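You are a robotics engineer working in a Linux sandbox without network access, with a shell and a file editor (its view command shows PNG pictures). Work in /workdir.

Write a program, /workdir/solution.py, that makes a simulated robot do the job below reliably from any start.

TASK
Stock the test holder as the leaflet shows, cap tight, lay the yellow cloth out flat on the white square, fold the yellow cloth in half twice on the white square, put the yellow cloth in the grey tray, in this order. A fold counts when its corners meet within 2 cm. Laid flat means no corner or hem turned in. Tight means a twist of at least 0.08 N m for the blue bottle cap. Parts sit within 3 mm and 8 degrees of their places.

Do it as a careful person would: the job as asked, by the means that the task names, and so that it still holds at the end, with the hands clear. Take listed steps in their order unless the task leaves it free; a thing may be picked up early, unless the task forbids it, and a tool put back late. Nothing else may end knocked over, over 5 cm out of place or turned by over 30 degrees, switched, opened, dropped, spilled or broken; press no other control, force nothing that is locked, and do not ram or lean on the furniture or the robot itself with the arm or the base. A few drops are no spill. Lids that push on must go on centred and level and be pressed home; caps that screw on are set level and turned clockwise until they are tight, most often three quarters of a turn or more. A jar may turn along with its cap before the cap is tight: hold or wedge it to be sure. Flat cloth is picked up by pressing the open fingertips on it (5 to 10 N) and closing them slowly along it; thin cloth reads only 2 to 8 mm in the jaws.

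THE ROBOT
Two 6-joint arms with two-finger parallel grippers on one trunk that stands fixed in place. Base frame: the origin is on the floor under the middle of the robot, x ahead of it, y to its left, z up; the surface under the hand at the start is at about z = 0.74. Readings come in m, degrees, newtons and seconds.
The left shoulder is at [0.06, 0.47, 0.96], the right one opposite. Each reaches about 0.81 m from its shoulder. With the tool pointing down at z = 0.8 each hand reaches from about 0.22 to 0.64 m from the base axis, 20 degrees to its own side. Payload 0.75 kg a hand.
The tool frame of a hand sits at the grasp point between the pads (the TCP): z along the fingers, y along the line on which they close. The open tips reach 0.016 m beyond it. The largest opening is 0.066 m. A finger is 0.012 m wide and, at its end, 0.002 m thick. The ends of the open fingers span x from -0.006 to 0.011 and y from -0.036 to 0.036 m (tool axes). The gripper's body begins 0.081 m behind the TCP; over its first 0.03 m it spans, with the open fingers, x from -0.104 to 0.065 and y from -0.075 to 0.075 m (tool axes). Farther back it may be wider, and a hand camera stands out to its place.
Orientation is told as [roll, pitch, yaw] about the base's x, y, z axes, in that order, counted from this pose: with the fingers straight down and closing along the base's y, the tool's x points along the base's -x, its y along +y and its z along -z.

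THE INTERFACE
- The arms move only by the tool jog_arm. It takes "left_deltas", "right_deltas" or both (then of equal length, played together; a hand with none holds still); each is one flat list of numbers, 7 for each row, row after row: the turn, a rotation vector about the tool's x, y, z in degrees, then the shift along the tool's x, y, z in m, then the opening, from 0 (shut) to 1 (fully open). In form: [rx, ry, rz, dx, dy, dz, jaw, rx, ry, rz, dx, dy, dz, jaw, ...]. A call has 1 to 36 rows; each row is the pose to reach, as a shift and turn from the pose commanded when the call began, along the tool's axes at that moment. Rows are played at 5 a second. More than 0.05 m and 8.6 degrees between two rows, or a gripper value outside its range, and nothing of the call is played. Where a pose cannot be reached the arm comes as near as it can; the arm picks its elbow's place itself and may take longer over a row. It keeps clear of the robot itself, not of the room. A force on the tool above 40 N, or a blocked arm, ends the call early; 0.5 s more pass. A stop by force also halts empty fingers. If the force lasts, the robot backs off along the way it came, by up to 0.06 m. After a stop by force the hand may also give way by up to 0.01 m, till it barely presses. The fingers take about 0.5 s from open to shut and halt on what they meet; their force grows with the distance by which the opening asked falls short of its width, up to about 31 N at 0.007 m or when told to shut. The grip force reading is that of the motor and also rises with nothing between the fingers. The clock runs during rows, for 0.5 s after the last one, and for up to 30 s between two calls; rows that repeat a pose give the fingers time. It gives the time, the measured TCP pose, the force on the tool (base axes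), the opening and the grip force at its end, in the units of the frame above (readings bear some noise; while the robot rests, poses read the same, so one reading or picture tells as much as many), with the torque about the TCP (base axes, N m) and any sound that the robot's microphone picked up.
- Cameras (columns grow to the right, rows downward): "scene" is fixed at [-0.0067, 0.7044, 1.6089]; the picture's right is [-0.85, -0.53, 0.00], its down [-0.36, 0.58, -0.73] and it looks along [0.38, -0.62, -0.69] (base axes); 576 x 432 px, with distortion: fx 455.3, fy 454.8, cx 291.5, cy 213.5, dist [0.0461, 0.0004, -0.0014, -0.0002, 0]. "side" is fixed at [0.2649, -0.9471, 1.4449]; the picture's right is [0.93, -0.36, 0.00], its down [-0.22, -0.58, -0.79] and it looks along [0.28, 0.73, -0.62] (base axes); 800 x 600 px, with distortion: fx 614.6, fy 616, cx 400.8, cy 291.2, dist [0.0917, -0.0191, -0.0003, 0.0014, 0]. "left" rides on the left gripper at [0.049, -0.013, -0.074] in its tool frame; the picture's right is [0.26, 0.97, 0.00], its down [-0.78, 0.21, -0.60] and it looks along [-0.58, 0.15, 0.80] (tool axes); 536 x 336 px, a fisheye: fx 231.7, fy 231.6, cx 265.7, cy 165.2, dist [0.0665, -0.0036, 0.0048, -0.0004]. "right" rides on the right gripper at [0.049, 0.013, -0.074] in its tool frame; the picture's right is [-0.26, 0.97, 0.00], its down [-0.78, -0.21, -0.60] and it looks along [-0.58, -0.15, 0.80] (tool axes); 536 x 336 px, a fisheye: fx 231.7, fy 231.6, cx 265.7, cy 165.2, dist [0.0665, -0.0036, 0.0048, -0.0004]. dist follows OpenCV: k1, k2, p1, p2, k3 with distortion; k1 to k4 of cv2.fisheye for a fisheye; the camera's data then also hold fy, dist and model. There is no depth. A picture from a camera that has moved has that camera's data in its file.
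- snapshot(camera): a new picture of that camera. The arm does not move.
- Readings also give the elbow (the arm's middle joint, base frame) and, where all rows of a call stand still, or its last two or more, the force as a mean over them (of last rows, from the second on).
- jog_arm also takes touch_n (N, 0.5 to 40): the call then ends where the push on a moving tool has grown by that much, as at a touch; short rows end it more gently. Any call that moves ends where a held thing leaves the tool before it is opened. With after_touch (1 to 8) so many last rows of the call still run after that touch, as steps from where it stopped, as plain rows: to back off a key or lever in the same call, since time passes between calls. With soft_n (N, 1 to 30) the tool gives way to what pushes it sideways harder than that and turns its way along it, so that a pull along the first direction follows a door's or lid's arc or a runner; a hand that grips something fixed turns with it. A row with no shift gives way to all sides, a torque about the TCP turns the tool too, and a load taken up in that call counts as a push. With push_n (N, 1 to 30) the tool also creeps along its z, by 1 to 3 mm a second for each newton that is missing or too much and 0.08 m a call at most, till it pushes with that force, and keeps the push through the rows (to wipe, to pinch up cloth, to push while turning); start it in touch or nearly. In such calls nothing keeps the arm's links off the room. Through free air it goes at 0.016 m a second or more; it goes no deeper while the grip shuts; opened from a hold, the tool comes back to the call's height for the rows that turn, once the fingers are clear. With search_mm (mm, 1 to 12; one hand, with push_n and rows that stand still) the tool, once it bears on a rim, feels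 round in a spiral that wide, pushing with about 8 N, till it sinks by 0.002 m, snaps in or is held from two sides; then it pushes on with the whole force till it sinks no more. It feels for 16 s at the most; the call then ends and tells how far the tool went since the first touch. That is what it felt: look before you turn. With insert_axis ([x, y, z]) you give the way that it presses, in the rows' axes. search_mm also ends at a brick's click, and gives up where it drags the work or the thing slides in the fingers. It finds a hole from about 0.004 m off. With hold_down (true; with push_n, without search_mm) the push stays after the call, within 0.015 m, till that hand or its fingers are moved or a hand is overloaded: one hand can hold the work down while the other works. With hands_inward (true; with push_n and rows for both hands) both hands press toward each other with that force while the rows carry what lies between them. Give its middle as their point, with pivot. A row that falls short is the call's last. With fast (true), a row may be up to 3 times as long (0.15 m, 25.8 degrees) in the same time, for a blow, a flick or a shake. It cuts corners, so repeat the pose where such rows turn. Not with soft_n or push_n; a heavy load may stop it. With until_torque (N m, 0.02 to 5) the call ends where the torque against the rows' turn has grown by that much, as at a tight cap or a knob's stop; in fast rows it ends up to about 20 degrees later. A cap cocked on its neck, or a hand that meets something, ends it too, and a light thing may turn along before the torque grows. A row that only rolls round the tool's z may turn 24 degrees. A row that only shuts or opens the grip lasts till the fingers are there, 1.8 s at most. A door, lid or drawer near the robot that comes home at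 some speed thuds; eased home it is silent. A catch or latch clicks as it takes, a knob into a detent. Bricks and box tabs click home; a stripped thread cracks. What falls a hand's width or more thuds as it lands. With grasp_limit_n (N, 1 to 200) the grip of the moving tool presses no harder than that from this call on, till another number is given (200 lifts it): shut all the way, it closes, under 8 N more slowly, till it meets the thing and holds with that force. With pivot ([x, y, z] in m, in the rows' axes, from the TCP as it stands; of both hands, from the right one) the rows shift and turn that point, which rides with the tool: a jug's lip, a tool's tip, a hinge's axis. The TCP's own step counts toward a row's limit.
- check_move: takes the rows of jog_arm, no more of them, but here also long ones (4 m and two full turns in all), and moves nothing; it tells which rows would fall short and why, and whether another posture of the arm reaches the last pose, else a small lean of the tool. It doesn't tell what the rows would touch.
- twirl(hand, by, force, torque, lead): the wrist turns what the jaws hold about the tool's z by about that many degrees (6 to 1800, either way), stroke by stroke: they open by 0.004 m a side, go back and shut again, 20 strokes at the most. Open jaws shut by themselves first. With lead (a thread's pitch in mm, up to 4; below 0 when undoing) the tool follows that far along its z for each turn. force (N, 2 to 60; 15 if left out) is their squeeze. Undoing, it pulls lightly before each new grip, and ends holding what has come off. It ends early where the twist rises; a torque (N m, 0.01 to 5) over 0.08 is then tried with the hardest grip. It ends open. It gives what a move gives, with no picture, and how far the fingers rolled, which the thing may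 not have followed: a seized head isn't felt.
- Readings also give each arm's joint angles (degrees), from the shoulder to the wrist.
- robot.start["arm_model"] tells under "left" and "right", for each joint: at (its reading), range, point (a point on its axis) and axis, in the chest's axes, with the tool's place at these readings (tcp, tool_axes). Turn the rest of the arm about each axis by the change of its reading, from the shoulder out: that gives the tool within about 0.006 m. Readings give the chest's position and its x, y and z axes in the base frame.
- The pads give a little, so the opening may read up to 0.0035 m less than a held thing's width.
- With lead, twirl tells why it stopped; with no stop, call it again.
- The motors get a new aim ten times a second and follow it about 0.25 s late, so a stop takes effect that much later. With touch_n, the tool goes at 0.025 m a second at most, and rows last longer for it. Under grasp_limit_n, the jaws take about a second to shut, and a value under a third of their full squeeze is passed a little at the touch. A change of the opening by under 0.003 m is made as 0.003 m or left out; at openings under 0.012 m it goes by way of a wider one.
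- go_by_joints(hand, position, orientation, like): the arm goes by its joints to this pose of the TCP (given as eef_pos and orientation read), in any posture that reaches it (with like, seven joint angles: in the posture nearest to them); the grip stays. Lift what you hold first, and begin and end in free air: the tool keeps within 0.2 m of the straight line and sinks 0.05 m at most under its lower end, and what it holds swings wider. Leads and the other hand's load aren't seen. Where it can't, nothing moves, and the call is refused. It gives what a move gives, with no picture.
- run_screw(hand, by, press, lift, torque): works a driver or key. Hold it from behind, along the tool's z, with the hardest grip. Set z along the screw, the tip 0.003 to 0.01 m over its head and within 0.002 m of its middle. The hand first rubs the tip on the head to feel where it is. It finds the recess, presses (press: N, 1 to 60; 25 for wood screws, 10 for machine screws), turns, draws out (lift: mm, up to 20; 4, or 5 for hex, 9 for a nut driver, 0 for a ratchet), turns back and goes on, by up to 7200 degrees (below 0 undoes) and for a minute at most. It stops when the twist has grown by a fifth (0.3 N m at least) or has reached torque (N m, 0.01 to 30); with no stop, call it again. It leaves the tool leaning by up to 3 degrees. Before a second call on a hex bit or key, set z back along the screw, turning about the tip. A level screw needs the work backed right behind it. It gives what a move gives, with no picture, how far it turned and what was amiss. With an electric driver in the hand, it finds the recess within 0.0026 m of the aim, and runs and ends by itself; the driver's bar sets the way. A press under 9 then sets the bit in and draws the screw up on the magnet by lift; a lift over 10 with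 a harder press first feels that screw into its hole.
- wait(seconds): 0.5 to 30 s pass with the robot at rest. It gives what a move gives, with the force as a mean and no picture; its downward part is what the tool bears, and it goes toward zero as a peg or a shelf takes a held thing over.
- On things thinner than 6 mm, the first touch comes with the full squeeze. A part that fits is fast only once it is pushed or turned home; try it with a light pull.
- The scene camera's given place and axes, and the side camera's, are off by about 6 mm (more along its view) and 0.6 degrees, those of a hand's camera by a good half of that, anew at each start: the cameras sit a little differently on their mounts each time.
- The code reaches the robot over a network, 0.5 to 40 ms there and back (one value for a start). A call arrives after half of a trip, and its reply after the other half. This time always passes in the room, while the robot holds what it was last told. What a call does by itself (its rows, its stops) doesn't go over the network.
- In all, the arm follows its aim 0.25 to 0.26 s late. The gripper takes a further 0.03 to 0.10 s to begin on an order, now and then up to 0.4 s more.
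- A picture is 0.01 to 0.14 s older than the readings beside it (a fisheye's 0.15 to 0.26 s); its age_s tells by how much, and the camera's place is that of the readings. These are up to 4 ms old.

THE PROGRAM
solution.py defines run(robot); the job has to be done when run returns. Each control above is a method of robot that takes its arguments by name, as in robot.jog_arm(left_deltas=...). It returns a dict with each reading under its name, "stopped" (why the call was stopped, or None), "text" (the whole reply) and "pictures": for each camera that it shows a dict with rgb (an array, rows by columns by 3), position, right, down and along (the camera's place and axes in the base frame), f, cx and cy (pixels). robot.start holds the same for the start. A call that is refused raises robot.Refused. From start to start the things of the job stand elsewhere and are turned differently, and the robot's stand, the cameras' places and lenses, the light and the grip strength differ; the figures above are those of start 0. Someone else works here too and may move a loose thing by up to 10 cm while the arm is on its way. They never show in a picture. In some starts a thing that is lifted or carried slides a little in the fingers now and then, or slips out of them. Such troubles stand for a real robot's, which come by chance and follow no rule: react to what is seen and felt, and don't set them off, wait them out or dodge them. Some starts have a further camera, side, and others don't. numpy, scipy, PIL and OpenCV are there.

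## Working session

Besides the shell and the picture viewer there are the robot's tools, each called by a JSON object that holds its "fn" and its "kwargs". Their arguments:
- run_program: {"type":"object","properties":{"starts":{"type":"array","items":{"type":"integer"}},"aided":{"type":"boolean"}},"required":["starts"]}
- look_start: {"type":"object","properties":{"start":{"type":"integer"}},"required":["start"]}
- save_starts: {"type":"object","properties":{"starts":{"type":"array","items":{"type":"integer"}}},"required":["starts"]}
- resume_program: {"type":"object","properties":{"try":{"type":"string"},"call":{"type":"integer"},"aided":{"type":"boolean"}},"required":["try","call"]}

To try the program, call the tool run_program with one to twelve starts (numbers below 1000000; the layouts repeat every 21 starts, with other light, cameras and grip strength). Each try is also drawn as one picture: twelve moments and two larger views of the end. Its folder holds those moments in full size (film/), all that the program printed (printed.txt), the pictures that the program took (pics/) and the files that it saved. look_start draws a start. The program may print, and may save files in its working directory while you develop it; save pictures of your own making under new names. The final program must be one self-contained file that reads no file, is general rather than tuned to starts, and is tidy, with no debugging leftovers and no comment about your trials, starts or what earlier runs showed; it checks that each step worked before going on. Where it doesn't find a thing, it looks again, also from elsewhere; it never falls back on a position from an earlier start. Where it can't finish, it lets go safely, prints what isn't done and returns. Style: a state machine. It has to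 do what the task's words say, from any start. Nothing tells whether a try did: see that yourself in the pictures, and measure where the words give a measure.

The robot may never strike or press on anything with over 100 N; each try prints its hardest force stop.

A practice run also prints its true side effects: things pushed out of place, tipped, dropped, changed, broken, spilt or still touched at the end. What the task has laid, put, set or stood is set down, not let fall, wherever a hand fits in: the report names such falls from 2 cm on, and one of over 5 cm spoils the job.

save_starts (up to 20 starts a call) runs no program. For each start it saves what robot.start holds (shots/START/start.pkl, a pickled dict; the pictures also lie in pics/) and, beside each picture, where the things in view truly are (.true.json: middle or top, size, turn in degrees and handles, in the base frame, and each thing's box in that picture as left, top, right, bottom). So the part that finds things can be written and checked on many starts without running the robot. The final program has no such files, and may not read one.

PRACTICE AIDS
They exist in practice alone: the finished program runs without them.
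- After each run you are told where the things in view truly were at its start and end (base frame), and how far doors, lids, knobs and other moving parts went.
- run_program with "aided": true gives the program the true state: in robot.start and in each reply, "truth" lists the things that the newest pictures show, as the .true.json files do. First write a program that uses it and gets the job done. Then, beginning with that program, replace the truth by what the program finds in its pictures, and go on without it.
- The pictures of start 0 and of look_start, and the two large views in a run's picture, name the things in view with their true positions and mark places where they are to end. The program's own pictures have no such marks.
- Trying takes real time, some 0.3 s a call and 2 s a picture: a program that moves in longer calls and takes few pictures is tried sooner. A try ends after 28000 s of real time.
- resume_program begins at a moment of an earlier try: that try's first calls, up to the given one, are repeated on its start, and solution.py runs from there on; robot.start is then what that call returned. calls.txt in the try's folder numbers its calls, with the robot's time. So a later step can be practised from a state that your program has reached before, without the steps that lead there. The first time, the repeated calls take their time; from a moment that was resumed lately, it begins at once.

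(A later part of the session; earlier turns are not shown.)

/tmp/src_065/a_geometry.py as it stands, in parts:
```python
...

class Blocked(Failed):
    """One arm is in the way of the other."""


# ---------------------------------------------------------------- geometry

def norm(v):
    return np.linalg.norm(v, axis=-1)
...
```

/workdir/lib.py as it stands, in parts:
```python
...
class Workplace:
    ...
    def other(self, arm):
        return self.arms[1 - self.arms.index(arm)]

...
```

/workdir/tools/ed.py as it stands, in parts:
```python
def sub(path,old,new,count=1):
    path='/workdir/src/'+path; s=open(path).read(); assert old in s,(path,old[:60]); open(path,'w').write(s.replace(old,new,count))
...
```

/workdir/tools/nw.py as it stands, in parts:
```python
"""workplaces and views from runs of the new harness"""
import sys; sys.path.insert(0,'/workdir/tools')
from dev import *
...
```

```bash
cd /workdir; cat src/f_room.py src/g_parts.py
```

```text
# ---------------------------------------------------------------- the workplace

class Workplace:
    """What is known of the bench, and the means to look at it and to get about over it."""

    BENCH_GUESS = 0.74
    # Places to look from: x, y, z, heading, lean and roll of the hand.
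    SURVEY = {
        "right": [(0.42, -0.50, 1.02, 0, 0, 0), (0.54, -0.44, 0.93, 5, 0, 50), (0.60, -0.42, 0.98, 5, 10, -40),
                  (0.42, -0.30, 0.95, -20, 25, 0), (0.56, -0.26, 0.94, 25, 0, -70), (0.40, -0.33, 0.96, 65, 25, -20),
                  (0.34, -0.22, 1.03, 40, 0, -20), (0.56, -0.18, 1.0, 30, 10, 10), (0.54, -0.10, 0.95, 35, 15, 120),
                  (0.45, -0.02, 0.94, 50, 15, -50)],
        "left": [(0.40, 0.38, 1.03, -15, 0, 0), (0.52, 0.30, 0.94, -20, 0, -60), (0.58, 0.22, 1.0, -25, 10, 30),
                 (0.40, 0.24, 0.95, 10, 25, 0), (0.36, 0.16, 1.03, -45, 0, 20), (0.42, 0.26, 0.95, -75, 25, 20),
                 (0.53, 0.10, 0.96, -35, 15, -120), (0.46, 0.03, 0.94, -48, 15, 45), (0.52, 0.08, 1.0, -40, 15, 0)],
    }

    def __init__(self, robot):
        self.robot, self.estimate = robot, Estimate()
        self.arms = [Arm(robot, hand) for hand in HANDS]
        self.cameras = {arm: Camera(arm, robot.start["pictures"][arm.hand], self.estimate) for arm in self.arms}
        self.bench, self.calibrated = self.BENCH_GUESS, False
        self.holder = self.tray = self.square = None
        self.goals, self.seated, self.loose = [], [], []
        self.clutter, self.heap, self.bare = np.zeros((3,) + BENCH_GRID.shape)

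    def look(self, arm):
        arm.pause()
        return View(self.cameras[arm], self.robot.snapshot(camera=arm.hand)["pictures"][arm.hand])

    def bodies(self, without=None):
        known = self.loose + self.seated + (self.holder.tubes if self.holder else [])
        return [body for body in known if body is not without]

    def room_at(self, X, without=None, cloth=True):
        """How far points lie from everything but the bench top itself."""
        heights = BENCH_GRID.read(np.maximum(self.clutter, self.heap * cloth), X)
        room = np.where(heights > 0.002, X[..., 2] - self.bench - heights, 0.1)
        low, high = X.reshape(-1, 3).min(0) - 0.08, X.reshape(-1, 3).max(0) + 0.08
        near = [body for body in self.bodies(without) if np.all((low < body.middle) & (body.middle < high))]
        for thing in near + [fixture for fixture in (self.holder, self.tray) if fixture]:
            room = np.minimum(room, thing.distance(X))
        return room

    def clearance(self, poses, opening, without=None, held=None, cloth=True):
        """The least room that a hand, with what it holds, has in each of some poses."""
        points, margins = hand_points(opening)
        if held:
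            points, margins = np.vstack([points, held.skin]), np.r_[margins, np.full(len(held.skin), 0.004)]
        X = points @ np.array([R.T for _, R in poses]) + np.array([p for p, _ in poses])[:, None]
        over_bench = np.where(margins > 0, X[..., 2] - self.bench + 0.004, 0.1)
        return (np.minimum(self.room_at(X, without, cloth), over_bench) - margins).min(1)

    def travel(self, arm, pose, held=None, opening=None, least_rise=0.0):
        """Take a hand to a pose, going over whatever is in the way."""
        here, goal = arm.pose, arm.joints_for(*pose, margin=0.0)
        if goal is None:
            raise Failed(f"the {arm.hand} hand cannot reach {np.round(pose[0], 3)}")
        wide = max(arm.opening, opening or 0.0)
        for level in min(here[0][2], pose[0][2]) + np.arange(0.0, 0.3, 0.02):
            up = self.raised(arm, here, max(level - here[0][2], least_rise))
            down = self.raised(arm, pose, level - pose[0][2])[::-1]
            first, last = ([arm.q] + up)[-1], (down + [goal])[0]
            across = [first + (last - first) * s for s in np.linspace(0, 1, 4 + int(np.abs(last - first).max() / 0.08))]
            room = self.clearance([arm.chain.pose(q + arm.offsets) for q in across], wide, held=held)
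            ends = np.minimum(np.arange(len(room)), np.arange(len(room))[::-1])
            if np.all(room > np.minimum(0.005 * (1 + ends), 0.02)):
                break
        else:
            raise Failed(f"the {arm.hand} hand finds no clear way")
        other = self.other(arm)
        gaps = [arm.gap_to(other, q, other.q) for q in [arm.q] + up + across + down + [goal]]
        if min(gaps) < min(0.015, gaps[0] - 0.004, max(gaps[-1] - 0.004, 0.002)):
            raise Blocked(f"the {other.hand} arm is in the way of the other")
        if arm.astray or not held:
            if up:
                play({arm: arm.commands_for(up)})
            up = []
            if not held and self.swing_is_safe(first, last, arm):
                if opening is not None and abs(opening - arm.opening) > 0.002:
                    arm.grip(opening)
                arm.swing(last)
                first = last
            elif arm.astray:
                arm.swing(arm.q)
        count = arm.rows_needed([arm.chain.pose(last)], 0.035, arm.chain.pose(first))[0]
        count = max(count, int(np.abs(last - first).max() / 0.13))
        path = up + [first + (last - first) * s for s in np.arange(1, count + 1) / count] + down[1:] + [goal]
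        if np.abs(np.array(path) - arm.q).max() > 0.02 or opening is not None and abs(opening - arm.opening) > 0.002:
            if not play({arm: arm.commands_for(path)}, opening):
                raise Failed(f"the {arm.hand} arm was {arm.stopped}")

    def swing_is_safe(self, first, last, arm):
        return min(arm.chain.pose(q)[0][2] for q in (first, last)) > self.bench + 0.18

    @staticmethod
    def raised(arm, pose, rise):
        """Motor angles that lift a pose, drawing it in where the reach runs out."""
        path, (p, R) = [], pose
        for _ in range(int(np.ceil(rise / 0.02 - 0.1))):
            p = p + UP * 0.02
            for inward in np.arange(0.0, 0.03, 0.004):
                q = arm.joints_for(p - toward(arm.heading_to(p)) * inward, R, margin=0.0)
                if q is not None:
                    p = p - toward(arm.heading_to(p)) * inward
                    path.append(q)
                    break
        return path

    def park(self, arm):
        side = np.sign(arm.chain.shoulder[1])
        pose = np.array([0.36, 0.52 * side, self.bench + 0.26]), tool_axes(10 * side)
        if norm(arm.pose[0] - pose[0]) > 0.1:
            self.travel(arm, pose, opening=arm.MAX_OPENING)

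    def park_both(self):
        try:
            self.park(self.arms[0])
        except Blocked:
            self.park(self.arms[1])
        for arm in self.arms:
            self.park(arm)

    def free(self, arm):
        """Set down what a hand holds where it is, and raise the hand."""
        if arm.astray:
            arm.swing(arm.q)
        if arm.jaw < 0.05 and arm.opening > 0.001:
            with contextlib.suppress(Failed):
                arm.shift(UP * min(self.bench + 0.025 - arm.pose[0][2], 0.0), step=0.01, touch_n=10)
            arm.grip(max(arm.opening + 0.012, 0.03), rows=3)
        path = self.raised(arm, arm.pose, min(self.bench + 0.16 - arm.pose[0][2], 0.06))
        if path:
            play({arm: arm.commands_for(path)})

    def other(self, arm):
        return self.arms[1 - self.arms.index(arm)]

    def look_from(self, arm, poses):
        self.park(self.other(arm))
        views = []
        for pose in poses:
            self.travel(arm, pose, opening=arm.MAX_OPENING)
            views.append(self.look(arm))
        return views

    def look_round(self, shift):
        """Views from all the places to look from, each shifted a little where the arm can do that."""
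        views = []
        for arm in self.arms:
            poses = [(np.array(stand[:3]), tool_axes(*stand[3:])) for stand in self.SURVEY[arm.hand]]
            views += self.look_from(arm, [(p if arm.joints_for(p + shift, R) is None else p + shift, R) for p, R in poses])
        return views

    def look_at(self, point):
        """Views of a point from three sides, by the nearer hand."""
        arm = min(self.arms, key=lambda arm: arm.distance_to(point))
        out, poses = arm.heading_to(point), []
        for aside in (0.1, 0.0, -0.1):
            way = at_height(point - arm.chain.shoulder, 0.0) - toward(out) * 0.04 + toward(out + 90) * aside
            p = at_height(arm.chain.shoulder + unit(way) * np.clip(norm(way), 0.3, 0.48), self.bench + 0.22)
            poses.append((p, tool_axes(out - 300 * aside, 14)))
        return self.look_from(arm, poses)

    def calibrate(self, views):
        before = self.estimate.x, self.estimate.cov
        if np.median(calibrate(self.estimate, views)) < 15:
            self.estimate.x, self.estimate.cov = before
            raise Failed("the pictures have too little in common to calibrate the arms")
        for arm in self.arms:
            arm.offsets = self.estimate[arm.hand + " joints"]
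        for view in views:
            del view.depth
        self.calibrated = True

    def find_fixtures(self, views):
        whiteness = BENCH_GRID.vote(views, self.bench + 0.012, "white")[0]
        self.holder = self.holder or Holder.find(views, whiteness, self.bench)
        self.square = self.square or Square.find(views, BENCH_GRID.vote(views, self.bench, "white")[0], self.bench)
        self.tray = Tray.find(views, whiteness, self.bench) or self.tray
        if not (self.holder and self.square and self.tray):
            raise Failed("the holder, the square or the tray is not to be seen")
        self.bench = (self.holder.origin[2] + self.square.origin[2]) / 2
        self.goals = self.goals or self.holder.stock()

    def find_tray(self):
        """Make sure of the tray's place."""
        views = self.look_at(self.tray.origin)
        tray = Tray.find(views, BENCH_GRID.vote(views, self.bench + 0.012, "white")[0], self.bench)
        if tray is None:
            self.find_fixtures(self.look_round(0.0))
        else:
            note("tray", (tray.origin - self.tray.origin) * 1e3)
            self.tray = tray

    def sits(self, views, goal):
        """Whether some views show a part in its place."""
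        near = nearest_views(views, goal.at(goal.shape.length), 5) or views
        others = self.holder.tubes + [body for body in self.seated if body is not goal]
        seen, met = fit_body(near, goal, goal.middle, shifts(*np.diag([0.002, 0.002, 0.002])), others)
        colour = colour_fit(near, [seen], hiders=others)[0]
        note("sits", goal.shape.name, round(met, 2), round(colour, 2), (seen.foot - goal.foot) * 1e3)
        shows = colour > (0.2 if goal.shape is CELL else 0.42) and met + colour > 0.8
        return shows and norm((seen.foot - goal.foot)[:2]) < 0.004 and seen.foot[2] < goal.foot[2] + 0.007

    def map_bench(self, views):
        """Note what stands where, apart from the parts and the fixtures. Gives the cells in which parts may be."""
        grid, floor = BENCH_GRID, at_height(BENCH_GRID.xy, self.bench)
        heights = skyline(views, self.bench)
        yellow, blue, black = grid.vote(views, self.bench + 0.012, "yellow", "blue", "black")
        cloth = ndimage.binary_opening(yellow > 0.6, np.ones((5, 5)))
        blue, black = (large_patches(share > 0.4, 0.003) for share in (blue, black))
        in_tray = np.abs(self.tray.own(floor)[..., :2]).max(-1) < Tray.HALF + 0.004
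        modelled = ndimage.binary_dilation((self.holder.distance(floor) < 0.004) | in_tray | cloth, iterations=6)
        large = ndimage.binary_opening(heights > 0.01, np.ones((15, 15)))
        large = ndimage.binary_dilation(large & ~modelled, iterations=2)
        self.clutter = ndimage.maximum_filter(heights * large * ~modelled, 3)
        self.heap = heights * ndimage.binary_dilation(cloth, iterations=1)
        self.bare = ndimage.binary_closing(grid.vote(views, self.bench, "bench")[0] > 0.5, np.ones((7, 7)))

        front = np.median(grid.xy[0, self.bare.argmax(1), 0])
        self.clutter[grid.xy[..., 0] < front + 0.03] = 0.0

        # Blue cloth beside the square hides its own flanks; it is a low heap that rises from its edge.
        beyond = np.abs(self.square.own(floor)[..., :2]).max(-1) - Square.HALF
        heap = ndimage.binary_propagation(blue & (beyond < 0.08), mask=blue)
        around = ndimage.distance_transform_edt(~heap) * grid.cell < 0.1 * heap.any()
        self.clutter[around] = np.minimum(self.clutter, np.clip(1.5 * (beyond - 0.01), 0, 0.06))[around]
        return ~large & ~ndimage.binary_dilation(blue | black, iterations=3)

    def take_stock(self, views):
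        """Find the parts: those in their places, those on the bench, and any that have strayed."""
        free = self.map_bench(views)
        self.seated = [goal for goal in self.goals if self.sits(views, goal)]
        wanted = [goal.shape for goal in self.goals if goal not in self.seated]
        off_holder = self.holder.distance(at_height(BENCH_GRID.xy, self.bench)) > 0.004
        found = [pose for shape in dict.fromkeys(wanted) for pose in find_resting(views, self.bench, free & off_holder, shape)]
        sure = distinct(found, wanted, 0.55)
        for shape in dict.fromkeys(wanted):
            if sum(part.shape is shape for part in sure) < wanted.count(shape):
                found += find_strayed(views, self.bench, free, shape, self.seated + sure, self.holder.tubes)
        self.loose = distinct(found, wanted, 0.33)


# ---------------------------------------------------------------- handling the parts

PAD = np.array([0.003, 0.0, 0.011])
GRIP_HEIGHT = {BOTTLE: 0.038, CAP: 0.008, LOUPE: 0.028, BRUSH: 0.056, CELL: 0.036}


def hold(shape, angle):
    """A part between the pads, in tool axes, with its top turned by an angle from the wrist toward the tool's x."""
    axis = about("y", -angle) @ -UP
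    pad = PAD * [shape is not CAP, 1, 1]
    return Body(shape, pad - axis * GRIP_HEIGHT[shape], axis)


def tips_height(p, R, opening):
    return p[2] + (hand_points(opening)[0][:16] @ R[2]).min()


def pose_holding(held, body, spin):
    """The tool's pose that puts a held part where a body is, spun about the body's axis by so many degrees."""
    R = frame_around(body.axis) @ about("z", spin) @ frame_around(held.axis).T
    return body.foot - R @ held.foot, R


def pose_near(held, body, R):
    """The tool's pose that puts a held part where a body is, with the least turn from given axes."""
    R = rotation(np.cross(R @ held.axis, body.axis)) @ R
    return body.foot - R @ held.foot, R


def slid_poses(view, body, pad, closing):
    """The few ways in which a part may have slid and swung between the pads that best suit a picture."""
    image = cv2.GaussianBlur(np.log(view.rgb * view.gains + 25).astype(np.float32), None, 1.0)
    du, dv = (cv2.Sobel(image, cv2.CV_32F, *order) / 8 for order in ((1, 0), (0, 1)))
    slopes = np.dstack([(du * du).sum(-1), (du * dv).sum(-1), (dv * dv).sum(-1)])
    level = unit(np.cross(closing, UP))
    slides = 0.001 * np.array([level * aside + np.cross(level, closing) * up for aside in range(-10, 11) for up in np.arange(-15, 16, 1.5)])
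    found, chosen = [], []
    for turn in range(-24, 25, 6):
        swung = body.swung(pad, rotation(closing * np.radians(turn)))
        points, tangents = swung.edges(view.t)
        shown = unhidden(view.t, points, [swung])
        points, tangents = points[shown], tangents[shown]
        u, v = unit(view.pixels(points + 1e-4 * tangents) - view.pixels(points)).T
        uv = view.pixels(points + slides[:, None])
        seen = view.sees(points + slides[:, None], uv)
        across = np.sqrt(np.maximum(np.sum(sample(slopes, uv) * np.stack([v * v, -2 * u * v, u * u], 1), -1), 0))
        edges = np.sum(np.tanh(across / 0.08) * seen, 1) / (seen.sum(1) + 15)
        best = np.argsort(-edges)[:25]
        poses = [swung.moved(slide, np.eye(3)) for slide in slides[best]]
        found += zip(edges[best] + 0.3 * colour_fit([view], poses) - abs(turn) / 200, poses)
    for _, pose in sorted(found, key=lambda pair: -pair[0]):
        if len(chosen) < 6 and all(np.abs(pose.skin - other.skin).max() > 0.004 for other in chosen):
            chosen.append(pose)
    return chosen


def find_hold(view, held):
    """How a part lies in the hand according to a picture; the more it differs from what was thought, the clearer it must be."""
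    p, R = view.tool
    pad, thought, height = p + R @ PAD, held.moved(p, R), GRIP_HEIGHT[held.shape]
    freedoms = shifts(R[:, 0] * 0.002, R[:, 1] * 0.0005, R[:, 2] * 0.002) + turns(R[:, 1] * 1.5, R[:, 0] * 0.7)
    best = 0.3, thought
    for guess in [thought] + slid_poses(view, thought, pad, R[:, 1]):
        seen, met = fit_body([view], guess, pad, freedoms, reaches=(0.004, 0.002, 0.001, 0.0006)[guess is not thought:])
        slide = seen.at(height) - thought.at(height)
        doubt = 20 * norm(slide[:2]) + 8 * abs(slide[2]) + angle_between(seen.axis, thought.axis) / 60 + 0.12 * (guess is not thought)
        best = max(best, (met + 0.3 * colour_fit([view], [seen])[0] - doubt, seen), key=lambda pair: pair[0])
    note("hold", round(best[0], 2), (best[1].at(height) - thought.at(height)) * 1e3, round(angle_between(best[1].axis, thought.axis), 1))
    return best[1].seen_from(p, R)


class Transfer:
    """One carry of a part: the arm, where the part is to go, the tool's poses at both ends, and the room between the fingers."""

    def __init__(self, arm, part, target, pick, place, slack):
        self.arm, self.part, self.target, self.pick, self.place, self.slack = arm, part, target, pick, place, slack


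class Planner:
    """Chooses how to take a part and where to put it, by way of the bench where it cannot go straight home."""

    ANGLES = (0, 15, -15, 30, -30, 45, -45, 55, -55, 70, -70, 90, -90, 110, -110, 125, -125, 135, -135, 150, -150)

    def __init__(self, place, part, goal, roomy=True):
        """Unless `roomy`, the fingers open less, may touch the cloth, and may brush past things."""
        self.place, self.part, self.goal, self.roomy, self.known = place, part, goal, roomy, {}
        self.slack, self.least_room = (0.012, 0.0015) if roomy else (0.006, -0.0005)

    def best_pose(self, arm, body, angle):
        """The cost and the tool's pose of the best way to have a part there in a certain hold.
        The closing fingers swing a lying brush into line, so it may be taken askew."""
        if (arm, body, angle) not in self.known:
            best = np.inf, None
            for askew in (0, 20, -20, 35, -35) if body is self.part and body.shape is BRUSH else (0,):
                if best[0] > abs(askew) / 12:
                    best = min(best, self.search(arm, body, angle, askew), key=lambda option: option[0])
            self.known[arm, body, angle] = best
        return self.known[arm, body, angle]

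    def search(self, arm, body, angle, askew):
        held, options = hold(body.shape, angle), []
        opening = 2 * body.shape.radius + (0.008 if body is self.goal else self.slack + 0.0003 * abs(askew))
        swung = body.swung(body.at(GRIP_HEIGHT[body.shape]), about("z", askew))
        most_tilt = 0.52 if body is self.part and abs(body.axis[2]) < 0.5 else 0.2
        for spin in range(0, 360, 5 if most_tilt > 0.2 else 10):
            p, R = pose_holding(held, swung, spin)
            if R[2, 2] > -0.55 or abs(R[2, 1]) > most_tilt:
                continue
            p = p + UP * max(self.place.bench + 0.001 - tips_height(p, R, opening), 0.0)
            joints = [arm.joints_for(p + UP * rise, R) for rise in (0.0, 0.05)]
            if all(q is not None for q in joints):
                cost = max(map(arm.strain, joints)) + 3 * abs(R[2, 1]) + 5 * ramp(abs(R[2, 1]), 0.18, 0.5) + abs(askew) / 12
                options.append((cost, (p, R)))
        if not options or askew and self.place.room_at(swung.skin, self.part, cloth=False).min() < 0.002:
            return np.inf, None
        poses = [(p + UP * rise, R) for _, (p, R) in options for rise in (0.0, 0.015, 0.035)]
        room = self.place.clearance(poses, opening, without=self.part, cloth=self.roomy).reshape(-1, 3).min(1)
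        costs = np.where(room > self.least_room, [cost for cost, _ in options] + 2 * ramp(room, 0.009, 0.0015), np.inf)
        return costs.min(), options[np.argmin(costs)][1]

    def transfer(self, source, target):
        """The cost and the best way of one carry."""
        best = np.inf, None
        for arm in self.place.arms:
            if max(arm.distance_to(source.middle), arm.distance_to(target.middle)) > 0.76:
                continue
            for angle in self.ANGLES[:1] if target is self.goal and target.shape is CAP else self.ANGLES:
                leans = [abs(abs(angle) - angle_between(body.axis, UP)) for body in (source, target)]
                cost = sum((lean / 45) ** 2 for lean in leans) + 0.3 * (angle < 0)
                if max(leans) < 56 and cost < best[0]:
                    ends = []
                    for body in (target, source):
                        more, pose = self.best_pose(arm, body, angle) if cost < best[0] else (np.inf, None)
                        cost, ends = cost + more, [pose] + ends
                    if cost < best[0]:
                        best = cost, Transfer(arm, source, target, *ends, self.slack)
        return best

    def free_spots(self):
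        """Bare places on the bench, those that suit the arm at the holder first."""
        place, grid = self.place, Grid([0.32, -0.5], [0.62, 0.3], 0.03)
        spots = grid.xy.reshape(-1, 2)
        around = np.vstack([circle(12) * radius for radius in (0.0, 0.018, 0.036, 0.05)])
        free = place.room_at(at_height(spots[:, None] + around[:, :2], place.bench + 0.004), self.part).min(1) > 0.004
        free &= BENCH_GRID.read(place.bare, spots[:, None] + around[:24, :2]).min(1) > 0.5
        free &= np.abs(place.tray.own(at_height(spots, 0.0))[:, :2]).max(1) > Tray.HALF
        main = min(place.arms, key=lambda arm: arm.distance_to(self.goal.foot))
        reached = np.any([(arm.distance_to(spots) < 0.72) & (arm.distance_to(self.part.middle) < 0.76) for arm in place.arms], 0)
        spots = spots[free & reached]
        cost = np.abs(main.distance_to(spots) - 0.48) + 0.15 * norm(spots - self.part.middle[:2]) + 0.04 * (spots[:, 0] < 0.34)
        return spots[np.argsort(cost)], main

    def next_transfer(self):
        direct = self.transfer(self.part, self.goal)
        if direct[0] < 4.5:
            return direct[1]
        spots, main = self.free_spots()
        shape, options, tried = self.part.shape, [(direct[0] - 2, direct[1])], []
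        for spot in spots:
            if any(norm(spot - other) < 0.04 for other in tried):
                continue
            tried.append(spot)
            lying = [toward(main.heading_to(spot) + turn) for turn in (180, 140, 220, 90, 270)]
            for axes in ([] if shape is BRUSH else [[UP]]) + ([lying] if self.part.axis[2] < 0.5 else []):
                for axis in axes:
                    target = resting(shape, spot, self.place.bench, axis)
                    cost, first = self.transfer(self.part, target)
                    gain = main.distance_to(self.part.middle) - main.distance_to(spot) + 0.3 * (axis[2] - self.part.axis[2])
                    if first:
                        rest = self.transfer(target, self.goal)[0]
                        if shape is CAP and axis is not UP:
                            upright = resting(shape, spot, self.place.bench, UP)
                            rest = 2 + self.transfer(target, upright)[0] + self.transfer(upright, self.goal)[0]
                        options.append((0.5 * cost + (rest if rest < np.inf else 14 - gain if gain > 0.03 else np.inf), first))
            if sum(cost < 13 for cost, _ in options) >= 4 or len(tried) > 14:
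                break
        cost, best = min(options, key=lambda option: option[0])
        if cost == np.inf:
            raise Failed(f"no hand can get at the {shape.name}")
        return best
```

```bash
cd /workdir; cat src/h_stock.py src/j_job.py
```

```text
class Carry:
    """Carries out a transfer."""

    def __init__(self, place, transfer):
        self.place, self.transfer, self.arm, self.shape = place, transfer, transfer.arm, transfer.part.shape
        self.held = None

    def pick_up(self):
        """Look at the part from close by and take it."""
        place, arm, part, shape, (p, R) = self.place, self.arm, self.transfer.part, self.shape, self.transfer.pick
        opening = 2 * shape.radius + self.transfer.slack + 0.017 * abs(part.axis @ R[:, 1])
        top = max(part.at(0)[2], part.at(shape.length)[2]) + shape.radius * (abs(part.axis[2]) < 0.5)
        rise = min(max(top + 0.028 - p[2], 0.04), 0.05)
        place.park(place.other(arm))
        place.travel(arm, (p + UP * rise, R), opening=max(opening, 0.04))
        view, others = place.look(arm), place.bodies(without=part)
        seen, met = settle([view], part, others)
        note("pick", round(met, 2), colour_fit([view], [seen], hiders=others), (seen.middle - part.middle) * 1e3)
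        if met * colour_fit([view], [seen], hiders=others)[0] < 0.2:
            raise Moved(f"the {shape.name} is not where it was")
        p, R = pose_near(part.seen_from(p, R), seen, R)
        arm.move([(p + UP * rise * 0.6, R)], opening=opening)
        if not arm.move([(p, R)], step=0.012) or arm.pose[0][2] > p[2] + 0.008:
            raise Moved(f"something is in the way of the {shape.name}")
        q, on_bench = arm.joints_for(p, R, margin=-9.0), tips_height(p, R, opening) < place.bench + 0.0018
        if abs(arm.pose[0][2] - p[2]) > 0.0015 and not on_bench:
            play({arm: arm.commands_for([q])})
        if norm((arm.pose[0] - p)[:2]) > 0.0015 and not on_bench:
            arm.aim(np.zeros(3), p, within=0.001)
        if on_bench:
            arm.bear(arm.joints_for(p - UP * abs(R[2, 1]) * (opening / 2 - shape.radius), R, margin=-9.0), -UP * (3 + 5 * abs(R[2, 1])))
        arm.grip(0.0, rows=3)
        place.loose.remove(part)
        note("gripped", (arm.pose[0] - p) * 1e3, arm.opening)
        if not self.grips:
            raise Moved(f"the fingers did not find the {shape.name}")
        held = seen.seen_from(*arm.pose)
        height, axis = (PAD - held.foot) @ held.axis, unit(held.axis * [1, 0, 1])
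        self.held = Body(shape, held.at(height) * [1, 0, 1] - axis * height, axis)

    def way_nearer(self):
        """Where a far part is held too aslant to be lifted: a clear way to drag it toward the arm."""
        arm, body = self.arm, self.body
        if abs(arm.pose[1][2, 1]) > 0.2 and arm.distance_to(body.middle) > 0.6:
            for run, turn in itertools.product((0.08, 0.06, 0.04), (0, 25, -25, 50, -50)):
                way = toward(arm.heading_to(body.middle) + 180 + turn) * run
                poses = [(arm.pose[0] + way * share + UP * 0.002, arm.pose[1]) for share in np.linspace(0.2, 1, 5)]
                if self.place.clearance(poses, arm.opening).min() > 0.002 and arm.path_through(poses) and min(
                        self.place.room_at(body.skin + way * share).min() for share in (0.3, 0.6, 1.0)) > 0.006:
                    return way

    def drag(self, way):
        self.arm.shift(way, step=0.008)
        self.place.loose.append(resting(self.shape, self.body.middle[:2], self.place.bench, unit(at_height(self.body.axis, 0.0))))
        self.let_go()

    @property
    def grips(self):
        width = 2 * self.shape.radius_at(GRIP_HEIGHT[self.shape] - 0.004)
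        return width - 0.007 < self.arm.opening < 2 * self.shape.radius + 0.004

    @property
    def body(self):
        return self.held.moved(*self.arm.pose)

    def check_grip(self):
        if not self.grips:
            self.held = None
            raise Moved(f"the {self.shape.name} has slipped out of the fingers")

    def over(self, point, height):
        return pose_near(self.held, Body(self.shape, point + UP * height, self.transfer.target.axis), self.transfer.place[1])

    def bring_over(self, point):
        """Carry the part to a little above a point, and see how it lies in the hand by then."""
        try:
            self.place.travel(self.arm, self.over(point, 0.018), held=self.held, least_rise=0.02)
            view = self.place.look(self.arm)
        finally:
            self.check_grip()
        self.held = find_hold(view, self.held)
        return view

    def lower_to(self, height, step):
        self.arm.shift(UP * (height - self.body.foot[2]), step=step)

    def enter(self, mouth, depth):
        """Lead the part's foot into a mouth. Tells whether it went in by a depth."""
        arm = self.arm
        arm.move([self.over(mouth, 0.006)], step=0.005)
        arm.aim(self.held.foot, mouth)
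        self.lower_to(mouth[2] - depth - 0.003, 0.004)
        note("enter", (self.body.foot - mouth) * 1e3, arm.force)
        if self.body.foot[2] > mouth[2] - depth:
            arm.press(8, search_mm=4, insert_axis=(arm.pose[1].T @ -UP).tolist())
            note("searched", (self.body.foot - mouth) * 1e3, arm.force)
        self.check_grip()
        return self.body.foot[2] < mouth[2] - depth and norm((self.body.foot - mouth)[:2]) < 0.005

    def let_go(self):
        arm = self.arm
        if arm.astray:
            arm.swing(arm.q)
        arm.bear(arm.q, np.zeros(3))
        arm.grip(2 * self.shape.radius + 0.008, rows=2)
        self.held = None
        arm.shift(UP * 0.05, step=0.02)

    def set_down(self):
        """Put the part on the bench, for another grip."""
        target = self.transfer.target
        self.bring_over(target.foot)
        self.arm.move([self.over(target.foot, 0.006), self.over(target.foot, -0.002)], step=0.005)
        self.let_go()
        self.place.loose.append(target)

    def put_back(self):
        """Put the part down where it came from."""
        transfer = self.transfer
        self.transfer = Transfer(self.arm, transfer.part, transfer.part, transfer.pick, transfer.pick, transfer.slack)
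        self.set_down()

    def seat(self):
        """Put the part into its socket."""
        place, goal = self.place, self.transfer.target
        for _ in range(3):
            tube = place.holder.tube_at(goal.foot)
            view = self.bring_over(tube.at(tube.shape.length))
            holder, _ = place.holder.fit([view], shifts(*np.diag([0.002, 0.002, 0.0005])) + turns(UP * 0.3),
                                         others=[*place.seated, self.held.moved(*view.tool)], reaches=(0.003, 0.0015, 0.001))
            tube = holder.tube_at(goal.foot)
            if self.enter(tube.at(tube.shape.length), 0.003):
                self.lower_to(tube.at(Holder.PLATE)[2] - 0.002, 0.008)
                note("home", (self.body.foot - tube.at(Holder.PLATE)) * 1e3, self.arm.force)
                if self.body.foot[2] < tube.at(Holder.PLATE)[2] + 0.008:
                    return self.let_go()
            self.lower_to(tube.at(tube.shape.length)[2] + 0.02, 0.01)
        raise Failed(f"the {self.shape.name} does not go into its socket")

    def set_on_bottle(self):
        """Put the cap on the bottle's neck, and keep hold of it."""
        place = self.place
        for _ in range(3):
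            bottle = place.goals[0]
            view = self.bring_over(bottle.at(BOTTLE.length))
            bottle, _ = fit_body([view], bottle, bottle.at(BOTTLE.length), shifts(*np.diag([0.002, 0.002, 0.0005])),
                                 others=[self.held.moved(*view.tool), place.holder.tubes[0]], reaches=(0.003, 0.0015, 0.001))
            if self.enter(bottle.at(BOTTLE.length), 0.002):
                return
            self.lower_to(bottle.at(BOTTLE.length)[2] + 0.02, 0.01)
        raise Failed("the cap does not go onto the bottle")


class Capping:
    """Screws the cap down. The bottle would spin in its socket, so for the last turn it is tilted until it jams."""

    PITCH, THREAD = 0.003, 530
    ROLL_LIMIT, JAM_TILT, TIGHT = 160, 5.5, 0.12

    def __init__(self, place, arm):
        self.place, self.arm, self.turned = place, arm, 0.0
        if arm.astray:
            arm.swing(arm.q)
        arm.bear(arm.q, -UP * 3)
        self.start = arm.pose[0]
        proper = place.goals[1].at(GRIP_HEIGHT[CAP] + PAD[2] + self.PITCH * self.THREAD / 360)
        if norm((self.start - proper)[:2]) > 0.004 or self.start[2] > proper[2] + 0.0045:
            self.start = proper
            arm.grip(2 * CAP.radius + 0.012)
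            play({arm: arm.commands_for([self.joints()[0]])})
            self.new_grip()

    def joints(self, tilt=0.0):
        """Motor angles with the fingers on the cap, as far down as it has got, tilted sideways with the bottle."""
        arm, side = self.arm, toward(self.arm.heading_to(self.start) + 90)
        p = self.start - UP * self.PITCH * min(self.turned, self.THREAD) / 360
        pivot, swung = at_height(p, self.place.bench + 0.017), rotation(np.cross(UP, side) * np.radians(tilt))
        q = arm.joints_for(pivot + swung @ (p - pivot), swung @ tool_axes(arm.heading_to(p)), margin=0.0)
        if q is None:
            raise Failed("the hand cannot stand upright over the bottle")
        return np.r_[q[:5], arm.q[5]], side

    @property
    def roll_left(self):
        return self.ROLL_LIMIT - np.degrees(self.arm.q[5])

    def new_grip(self):
        arm = self.arm
        arm.grip(2 * CAP.radius + 0.01)
        arm.roll(self.roll_left - 2 * self.ROLL_LIMIT)
        play({arm: arm.commands_for([self.joints()[0]])})
        arm.grip(0.0, rows=2)

    def turn(self, degrees):
        """Turn the cap a little further. Gives the twist that is then read."""
        twist = self.arm.roll(degrees)
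        self.turned += degrees
        if abs(self.arm.opening - 2 * CAP.radius) > 0.005:
            raise Moved("the fingers have lost the cap")
        return twist

    def stroke(self, degrees, wedge=0.0, enough=np.inf):
        """Turn the cap with one grip, wedged by a sideways force if one is given, until the twist is enough.
        Gives the twists that were read."""
        q, side = self.joints(self.JAM_TILT if wedge else 0.0)
        self.arm.bear(q, side * wedge - UP * 4)
        count, twists = int(np.ceil(degrees / (25 if wedge else 80))), []
        while len(twists) < count and sum(twists[-4:-1]) / 3 < enough:
            twists.append(self.turn(degrees / count))
        self.arm.bear(self.joints()[0], np.zeros(3))
        note("twist", wedge, round(self.turned), np.round(twists, 2), (self.arm.pose[0] - self.start) * 1e3, self.arm.opening)
        return twists

    def tighten(self):
        """Tells whether the twist rose well beyond that of the running thread."""
        twists = []
        while self.turned < 390:
            if self.roll_left < 60:
                self.new_grip()
            twists += self.stroke(min(400 - self.turned, self.roll_left))
        enough = np.clip(np.median(twists), 0.09, 0.13) + self.TIGHT
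        for wedge in (6, 7, 9):
            self.new_grip()
            twists = self.stroke(self.roll_left, wedge, enough)
            if max(sum(twists[-4:-1]), sum(twists[-3:])) / 3 >= enough:
                return True
        return False


# ---------------------------------------------------------------- the job

class Job:
    """The state machine. Each state does one step, checks it, and gives the state that follows.

    survey -> choose_part -> pick_up -> (drag | set_down | seat | put_cap_on -> tighten_cap) -> check_part -> choose_part ...
    -> inspect_cloth -> (spread | fold | fold_again | stow) -> inspect_cloth ... -> check_holder -> finish

    A fault in any state leads to recover, and from there to a new look at the bench or at the cloth.
    """

    MOST_SURVEYS, MOST_CLOTH_LOOKS, MOST_FUMBLES = 12, 40, 4
    SURVEY_SHIFTS = np.array([[0.0, 0.0, 0.0], [-0.02, 0.04, 0.01], [0.01, -0.04, 0.02]])

    def __init__(self, robot):
        self.place = Workplace(robot)
        self.hands = Hands(self.place)
        self.goal = self.carry = self.spreading = self.outline = self.cloth_at = self.course = None
        self.cap_tight = self.stowed = False
        self.folds = -1
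        self.surveys = self.misses = self.cloth_looks = self.fumbles = 0

    def run(self):
        state = self.survey
        while state:
            note(state=state)
            try:
                state = state()
            except Exception as fault:
                print(f"{state.__name__.replace('_', ' ')}: {fault}")
                note(fault=fault)
                state = self.recover

    def open_goals(self):
        return [goal for goal in self.place.goals if goal not in self.place.seated or goal.shape is CAP and not self.cap_tight]

    @property
    def stocked(self):
        return bool(self.place.goals) and not self.open_goals()

    # ---- the holder

    def survey(self):
        place = self.place
        if self.surveys == self.MOST_SURVEYS:
            return self.finish
        self.surveys += 1
        views = place.look_round(self.SURVEY_SHIFTS[(self.surveys - 1) % len(self.SURVEY_SHIFTS)])
        if not place.calibrated:
            place.calibrate(views)
        place.find_fixtures(views)
        place.take_stock(views)
        self.cap_tight &= place.goals[1] in place.seated
        self.spreading = self.spreading or Spreading(self.hands)
        if place.heap.any():
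            self.cloth_at = np.median(BENCH_GRID.xy[place.heap > 0], axis=0)
        note(survey=self)
        return self.choose_part

    def choose_part(self):
        """Plan the next carry for the first part of the leaflet that is not yet in its place."""
        place = self.place
        if self.stocked:
            return self.inspect_cloth
        self.goal = goal = self.open_goals()[0]
        if goal in place.seated:
            place.seated.remove(goal)
            place.loose.append(Body(CAP, goal.at(0.002)))
        parts = sorted((part for part in place.loose if part.shape is goal.shape), key=lambda part: norm(part.middle - goal.foot))
        for roomy, part in itertools.product((True, False), parts):
            with contextlib.suppress(Failed):
                self.carry = Carry(place, Planner(place, part, goal, roomy).next_transfer())
                note(carry=self.carry)
                return self.pick_up
        self.misses += 1
        print(f"the {goal.shape.name} is " + ("out of reach" if parts else "not to be seen"))
        return self.survey if self.misses % 2 else self.uncover

    def uncover(self):
        """Lift the cloth aside, for a part may lie under it or too near it."""
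        place, outline = self.place, self.hands.find(self.cloth_spots(), 0.003)
        spots = [self.spreading.home + [x, y] for x in (-0.07, 0.0) for y in (-0.1, -0.05, 0.0, 0.05, 0.1)]
        things = [outline.centre, place.tray.origin[:2]] + [part.middle[:2] for part in place.loose]
        self.cloth_at = max(spots, key=lambda spot: norm(np.array(things) - spot).min())
        Lift.plan(self.hands, outline, self.cloth_at).run()
        return self.survey

    def pick_up(self):
        transfer = self.carry.transfer
        self.carry.pick_up()
        self.misses = 0
        if self.carry.way_nearer() is not None:
            return self.drag
        if transfer.target is not self.goal:
            return self.set_down
        if self.goal.shape is not CAP:
            return self.seat
        return self.tighten_cap if norm(transfer.part.foot - self.goal.foot) < 0.003 else self.put_cap_on

    def drag(self):
        self.carry.drag(self.carry.way_nearer())
        return self.survey

    def set_down(self):
        self.carry.set_down()
        return self.choose_part

    def seat(self):
        self.carry.seat()
        return self.check_part

    def put_cap_on(self):
        self.carry.set_on_bottle()
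        return self.tighten_cap

    def tighten_cap(self):
        self.carry.held = None
        self.cap_tight = Capping(self.place, self.carry.arm).tighten()
        self.carry.let_go()
        return self.check_part

    def check_part(self):
        if not self.place.sits([self.place.look(self.carry.arm)], self.goal):
            raise Moved(f"the {self.goal.shape.name} is not seen in its place")
        self.place.seated.append(self.goal)
        if self.goal.shape is CAP and not self.cap_tight:
            raise Failed("the cap is not tight yet")
        return self.choose_part

    # ---- the cloth

    def cloth_spots(self):
        square, tray = self.place.square.origin[:2], self.place.tray.origin[:2]
        return [spot for spot in (self.cloth_at, (square + tray) / 2, square, tray) if spot is not None]

    def inspect_cloth(self):
        place = self.place
        if self.cloth_looks == self.MOST_CLOTH_LOOKS:
            return self.finish
        self.cloth_looks += 1
        place.heap[:] = 0.0
        self.outline = outline = self.hands.find(self.cloth_spots(), 0.003 + 0.002 * max(self.folds, 0))
        self.cloth_at = outline.centre
        note(outline=outline, job=self)
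        return self.judge_cloth

    def judge_cloth(self):
        """Each fold counts only if the stage before it was seen on the square."""
        place, folds, hems = self.place, self.outline.folds(self.spreading.leniency), self.hands.point(self.outline.border)
        on_square = np.abs(place.square.own(hems)[:, :2]).max() < Square.HALF + (0.012 if folds else 0.007)
        if self.fumbles == self.MOST_FUMBLES:
            self.fumbles, self.folds = 0, -1
            return self.spread
        if self.folds == 2 and self.outline.is_quarter():
            self.stowed = np.abs(place.tray.own(hems)[:, :2]).max() < Tray.HALF + 0.015
            return self.check_holder if self.stowed else self.stow
        self.stowed = False
        if folds is not None and folds <= self.folds + 1 and on_square:
            self.folds = folds
            return (self.fold, self.fold_again, self.stow)[folds]
        self.folds = -1
        return self.spread

    def spread(self):
        self.cloth_at = self.spreading.step(self.outline)
        return self.inspect_cloth

    def fold(self):
        return self.follow(lambda: FirstFold.plan(self.hands, self.outline))

    def fold_again(self):
        return self.follow(lambda: SecondFold.plan(self.hands, self.outline))

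    def stow(self):
        if norm(self.outline.centre - self.place.tray.origin[:2]) > 0.25:
            self.place.find_tray()
        return self.follow(lambda: Stow.plan(self.hands, self.outline, self.course if isinstance(self.course, Stow) else None))

    def follow(self, plan):
        """Run a course with the cloth; where there is none from how it lies, it is laid out anew."""
        try:
            self.course = plan()
        except NoWay as fault:
            print(fault)
            self.folds = -1
            return self.spread
        note(course=self.course)
        self.fumbles += 1
        try:
            self.course.run()
        except Spoiled as fault:
            print(fault)
            self.folds = -1
        self.fumbles, self.cloth_at = 0, self.course.middle
        return self.inspect_cloth

    # ---- the end

    def check_holder(self):
        place = self.place
        views = place.look_at(place.holder.origin)
        place.seated = [goal for goal in place.goals if place.sits(views, goal)]
        return self.finish if self.stocked else self.survey

    def put_down(self):
        if self.carry and self.carry.held:
                self.carry.put_back()
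            self.carry.held = None
        for arm in self.place.arms:
                self.place.free(arm)

    def recover(self):
        self.put_down()
        return self.inspect_cloth if self.stocked else self.survey

    def finish(self):
        self.put_down()
            self.place.park_both()
        steps = {"stock the test holder": self.place.goals and len(self.place.seated) == len(self.place.goals),
                 "tighten the cap": self.cap_tight, "lay the cloth out flat": self.folds >= 0,
                 "fold the cloth twice": self.folds == 2, "put the cloth in the tray": self.stowed}
        left = [step for step, done in steps.items() if not done]
        print("Not done: " + ", ".join(left) if left else "The job is done.")


def run(robot):
    Job(robot).run()
```

```bash
cd /workdir; cat > /tmp/e4.py <<'EOF'
import sys; sys.path.insert(0,'/workdir/tools')
from ed import *
sub('a_geometry.py','''class Blocked(Failed):
    """One arm is in the way of the other."""
''','''class Blocked(Failed):
    """One arm is in the way of the other."""


class Spoiled(Failed):
    """A fold has gone wrong, so that the cloth has to be laid out anew."""
''')
EOF
python3 /tmp/e4.py; python3 tools/build.py; cat tools/nw.py; cat exp/dbg.py; cat exp/w0.py exp/b1.py; ls runs | tail -30
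```

```text
"""workplaces and views from runs of the new harness"""
import sys; sys.path.insert(0,'/workdir/tools')
from dev import *
import lib
src=open('/workdir/exp/dbg.py').read(); exec(src[src.index('def restore'):src.index('def note')])
def job_at(run,call=1e9):
    start,S=pickle.load(open(f'/workdir/runs/{run}/states.pkl','rb')); c=[x for x in S if x[0]<=call][-1]
    J=Job(types.SimpleNamespace(start=start)); restore(J,c[3]); return J
def all_views(run,J=None):
    J=J or job_at(run); s,log=load(run); W=J.place; A={a.hand:a for a in W.arms}
    return J,views_of(log,A,{a.hand:W.cameras[a] for a in W.arms}),log
def truth_of(v,name): return [t for t in v.truth or [] if t['name']==name]


# ---- dev harness
import pickle, traceback, os, re, sys, time
np.set_printoptions(precision=3,suppress=True,linewidth=190,legacy='1.25') if int(np.__version__.split('.')[0])>1 else np.set_printoptions(precision=3,suppress=True,linewidth=190)
class Rec:
    def __init__(s,robot):
        s._r=robot; s.start=robot.start; s.Refused=robot.Refused; s.log=[]; s.tag=''; s.things={}; s.t=0; s.see(robot.start)
    def see(s,r):
        s.t=r.get('t',s.t)
        if r.get('truth') and r.get('pictures'): s.truth=r['truth']
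    def __getattr__(s,name):
        if name=='truth': return None
        f=getattr(s._r,name)
        def call(**kw):
            if time.time()-D.t0>60*D.limit: print('TIME LIMIT'); raise KeyboardInterrupt
            try: r=f(**kw)
            except s.Refused as e:
                s.log.append((name,kw,{'refused':str(e)},s.tag)); raise
            q=dict(r); q['pictures']={c:{k:(cv2.imencode('.png',v)[1] if k=='rgb' else v) for k,v in p.items()} for c,p in r.get('pictures',{}).items()}
            if name!='snapshot' and not q['pictures']: q.pop('truth',None)
            s.see(r); s.log.append((name,kw,q,s.tag)); return r
        return call
    def save(s): pickle.dump((s.start,s.log),open('log.pkl','wb'))
D=type('D',(),dict(t0=time.time(),limit=7,rb=None,views=[],shots=[],job=None,states=[]))
def thing(name):
    r=[t for t in D.rb.truth or [] if t['name']==name]
    return r[0] if r else None
def mm(x): return (np.array(x)*1e3).round().astype(int).tolist()
def cloth_truth():
    c=thing('yellow cloth')
    if not c: return None
    C=np.array(c['own_corners']); d=sorted(norm(C[i]-C[j]) for i in range(4) for j in range(i)); e=sorted(norm((C[i]-C[j])[:2]) for i in range(4) for j in range(i))
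    return 'open',c['lies_open'],'top',mm(c['top_z']-.74),'d3',mm(d),'dxy',mm(e),'z',mm(C[:,2]-.74)
def snapshot_job(job):
    """all that is needed to go on from here in a resumed run"""
    W=job.place; b=lambda x:(x.shape.name,x.foot,x.axis)
    return dict(x=W.estimate.x,cov=W.estimate.cov,bench=W.bench,clutter=W.clutter.astype(np.float16),heap=W.heap.astype(np.float16),bare=W.bare,fix=[(k.origin,k.axes) for k in (W.holder,W.tray,W.square)],
        loose=[b(x) for x in W.loose],seated=[W.goals.index(g) for g in W.seated],jaws=[a.jaw for a in W.arms],touches=[list(a.touches) for a in W.arms],commands=[(a.command,a.astray) for a in W.arms],tried=list(job.spreading.tried),sp={k:v for k,v in job.spreading.__dict__.items() if isinstance(v,(int,bool,str))},
        job={k:getattr(job,k) for k in ('cap_tight','stowed','folds','surveys','misses','cloth_looks','cloth_at')})
def restore(job,c):
    W=job.place; W.estimate.x,W.estimate.cov=c['x'],c['cov']; W.calibrated=True
    for a in W.arms: a.offsets=W.estimate[a.hand+' joints']
    for a,t in zip(W.arms,c.get('touches',[[],[]])): a.touches=list(t)
    W.bench,W.clutter,W.heap,W.bare=c['bench'],c['clutter'].astype(float),c['heap'].astype(float),c['bare']
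    W.holder,W.tray,W.square=[k(*v) for k,v in zip((Holder,Tray,Square),c['fix'])]
    W.loose=[Body({s.name:s for s in GRIP_HEIGHT}[n],f_,a_) for n,f_,a_ in c['loose']]
    W.goals=W.holder.stock(); W.seated=[W.goals[k] for k in c['seated']]
    job.__dict__.update(c['job']); job.spreading=Spreading(job.hands); job.spreading.tried=list(c['tried']); job.spreading.__dict__.update(c.get("sp",{}))
def note(*a,views=None,state=None,fault=None,survey=None,carry=None,course=None,outline=None,job=None,snap=None):
    rb=D.rb
    if a: print('     ',*a)
    if views: D.views=views
    if state:
        rb.tag=state.__name__; J=state.__self__
        if rb.tag in ('choose_part','inspect_cloth','survey') and J.spreading:
            D.states.append((len(rb.log)+D.base,round(rb.t,1),rb.tag,snapshot_job(J)))
    if fault: print('FAULT',len(rb.log)+D.base,[(a.hand[0],a.stopped[:70]) for a in D.job.place.arms if a.stopped]); (isinstance(fault,Failed) or traceback.print_exc(file=sys.stdout))
    if fault and not isinstance(fault,Failed): raise KeyboardInterrupt
    if survey:
        W=survey.place; print(len(rb.log)+D.base,rb.t,'SURVEY bench',round(W.bench,4),'sq',mm(W.square.origin[:2]),'aim',mm(survey.spreading.aim),'tray',mm(W.tray.origin[:2]),'seated',len(W.seated),' '.join(f"{b.shape.name}{mm(b.middle)}{round(angle_between(b.axis,UP)) or ''}" for b in W.loose).replace(', ',','))
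    if carry:
        T=carry.transfer; print(len(rb.log)+D.base,rb.t,T.part.shape.name,T.arm.hand,mm(T.part.middle),'direct' if T.target is D.job.goal else mm(T.target.middle),'lean',[round(angle_between(x[1][:,2],-UP)) for x in (T.pick,T.place)],'askew',round(abs(90-angle_between(T.part.axis,T.pick[1][:,1]))))
    if course:
        C=course; print('  ',type(C).__name__,round(C.cost,1),[(p.arm.hand[0],mm(p.spot),round(wrap(p.heading))) for p in C.pinches],'turn',round(C.turn),'way',getattr(C,'way',''))
        if D.shots: D.shots[-1]['marks']+=[(p.spot,p.heading) for p in C.pinches]
    if snap: t=rb.tag; rb.tag='snap'; rb.snapshot(camera=snap.hand); rb.tag=t
    if outline:
        O=outline; a=O.axis_near(0); W=job.place
        print(len(rb.log)+D.base,rb.t,'CLOTH',O.folds(job.spreading.leniency),round(O.share,2),'' if O.whole else 'PART',mm(O.centre),round(a),mm(O.widths(a)),mm(O.widths(a+90)),'gaps',mm(O.gaps),'sq',mm(np.abs(W.square.own(at_height(O.box,0))[:,:2]).max()),'tray',mm(np.abs(W.tray.own(at_height(O.box,0))[:,:2]).max()),'\n    true',*cloth_truth() or '')
        g=CLOTH_GRID; tot=np.zeros(g.shape+(3,)); w=np.zeros(g.shape)
        for v in D.views:
            seen,rgb=g.look(v,W.bench+.003); k=(0.3/norm(at_height(g.xy[seen],.74)-v.t))**8; tot[seen]+=rgb*k[:,None]; w[seen]+=k
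        D.shots.append(dict(im=np.clip(tot/(w[...,None]+1e-9),0,255).astype(np.uint8),border=O.border,centre=O.centre,area=O.share,true=thing('yellow cloth'),call=len(rb.log)+D.base,marks=[],mask=O.mask))
    if state and os.path.exists('/workdir/exp/stop.txt'):
        try: stop=eval(open('/workdir/exp/stop.txt').read() or 'False',dict(globals(),J=state.__self__,S=state.__name__,t=rb.t))
        except Exception: stop=False
        if stop: print('STOPPED'); raise KeyboardInterrupt
def run(robot):
    sys.stdout=open('out.txt','w',buffering=1); D.t0=time.time(); D.rb=rb=Rec(robot); D.base=0; st=int(re.search(r'start(\d+)',os.getcwd()).group(1))
    try:
        if robot.start['t']>1:
            import glob
            for f in sorted(glob.glob(f'/workdir/runs/*_start{st}/states.pkl'),reverse=True):
                start,S=pickle.load(open(f,'rb')); m=[x for x in S if abs(x[1]-robot.start['t'])<0.06]
                if m: break
            D.base,_,name,c=m[0]; rb.start=start; D.job=job=Job(rb); restore(job,c); r=rb.wait(seconds=0.5)
            for a,j,(cmd,astray) in zip(job.place.arms,c['jaws'],c['commands']): a.read(r); a.jaw,a.command,a.astray=j,cmd,astray
            print('RESUMED',f,name); first=getattr(job,name); survey=job.survey
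            def once():
                del job.survey
                if "EXP" not in globals(): return first
                try: return EXP(job)
                except Exception: traceback.print_exc(file=sys.stdout)
            once.__self__=job; job.survey=once
        else: D.job=job=Job(rb)
        job.run()
    except BaseException: traceback.print_exc(file=sys.stdout,limit=0 if isinstance(sys.exc_info()[1],KeyboardInterrupt) else None)
    finally:
        print('END',len(rb.log)+D.base,rb.t); rb.save(); pickle.dump(D.shots,open('shots.pkl','wb')); pickle.dump((dict(rb.start),D.states),open('states.pkl','wb'))

# ---- watching the cloth
ST=int(re.search(r'start(\d+)',os.getcwd()).group(1)) if 'start' in os.getcwd() else 0; T0=time.time()
def minutes(): return (time.time()-T0)/60
def rel(label,arms,origin):
    rb=D.rb; t=rb.tag; rb.tag='snap '+label
    for a in arms: rb.snapshot(camera=a.hand)
    rb.tag=t; c=thing('yellow cloth')
    if not c: print('    ',label,'no truth'); return
    C=np.array(c['own_corners']); f=lambda X:str(mm([*(X[:2]-origin),X[2]-.74])).replace(' ','')
    print('    @',label,len(rb.log)+D.base,*[f'{a.opening*1e3:.1f}' for a in arms],'top',mm(c['top_z']-.74),*[f(x) for x in C],'max',mm(max(norm(x-y) for x in C for y in C)))
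def after(cls,name,label,before=None):
    old=getattr(cls,name)
    def new(self,*a,**k):
        if before: before(self,*a)
        r=old(self,*a,**k); l=label(self,*a)
        if l: rel(l,[p.arm for p in self.pinches],np.mean([D.job.hands.tip(p.arm)[:2] for p in self.pinches],0))
        return r
    setattr(cls,name,new)

# ---- batch
D.limit=56
065_start38
066_start105
066_start106
066_start107
066_start108
066_start109
066_start110
066_start111
066_start112
066_start113
066_start114
066_start115
066_start116
067_start117
067_start118
067_start119
067_start120
067_start121
067_start122
067_start123
067_start124
067_start125
067_start127
067_start133
067_start134
068_start38
069_start38
070_start38
071_start38
072_start38
```

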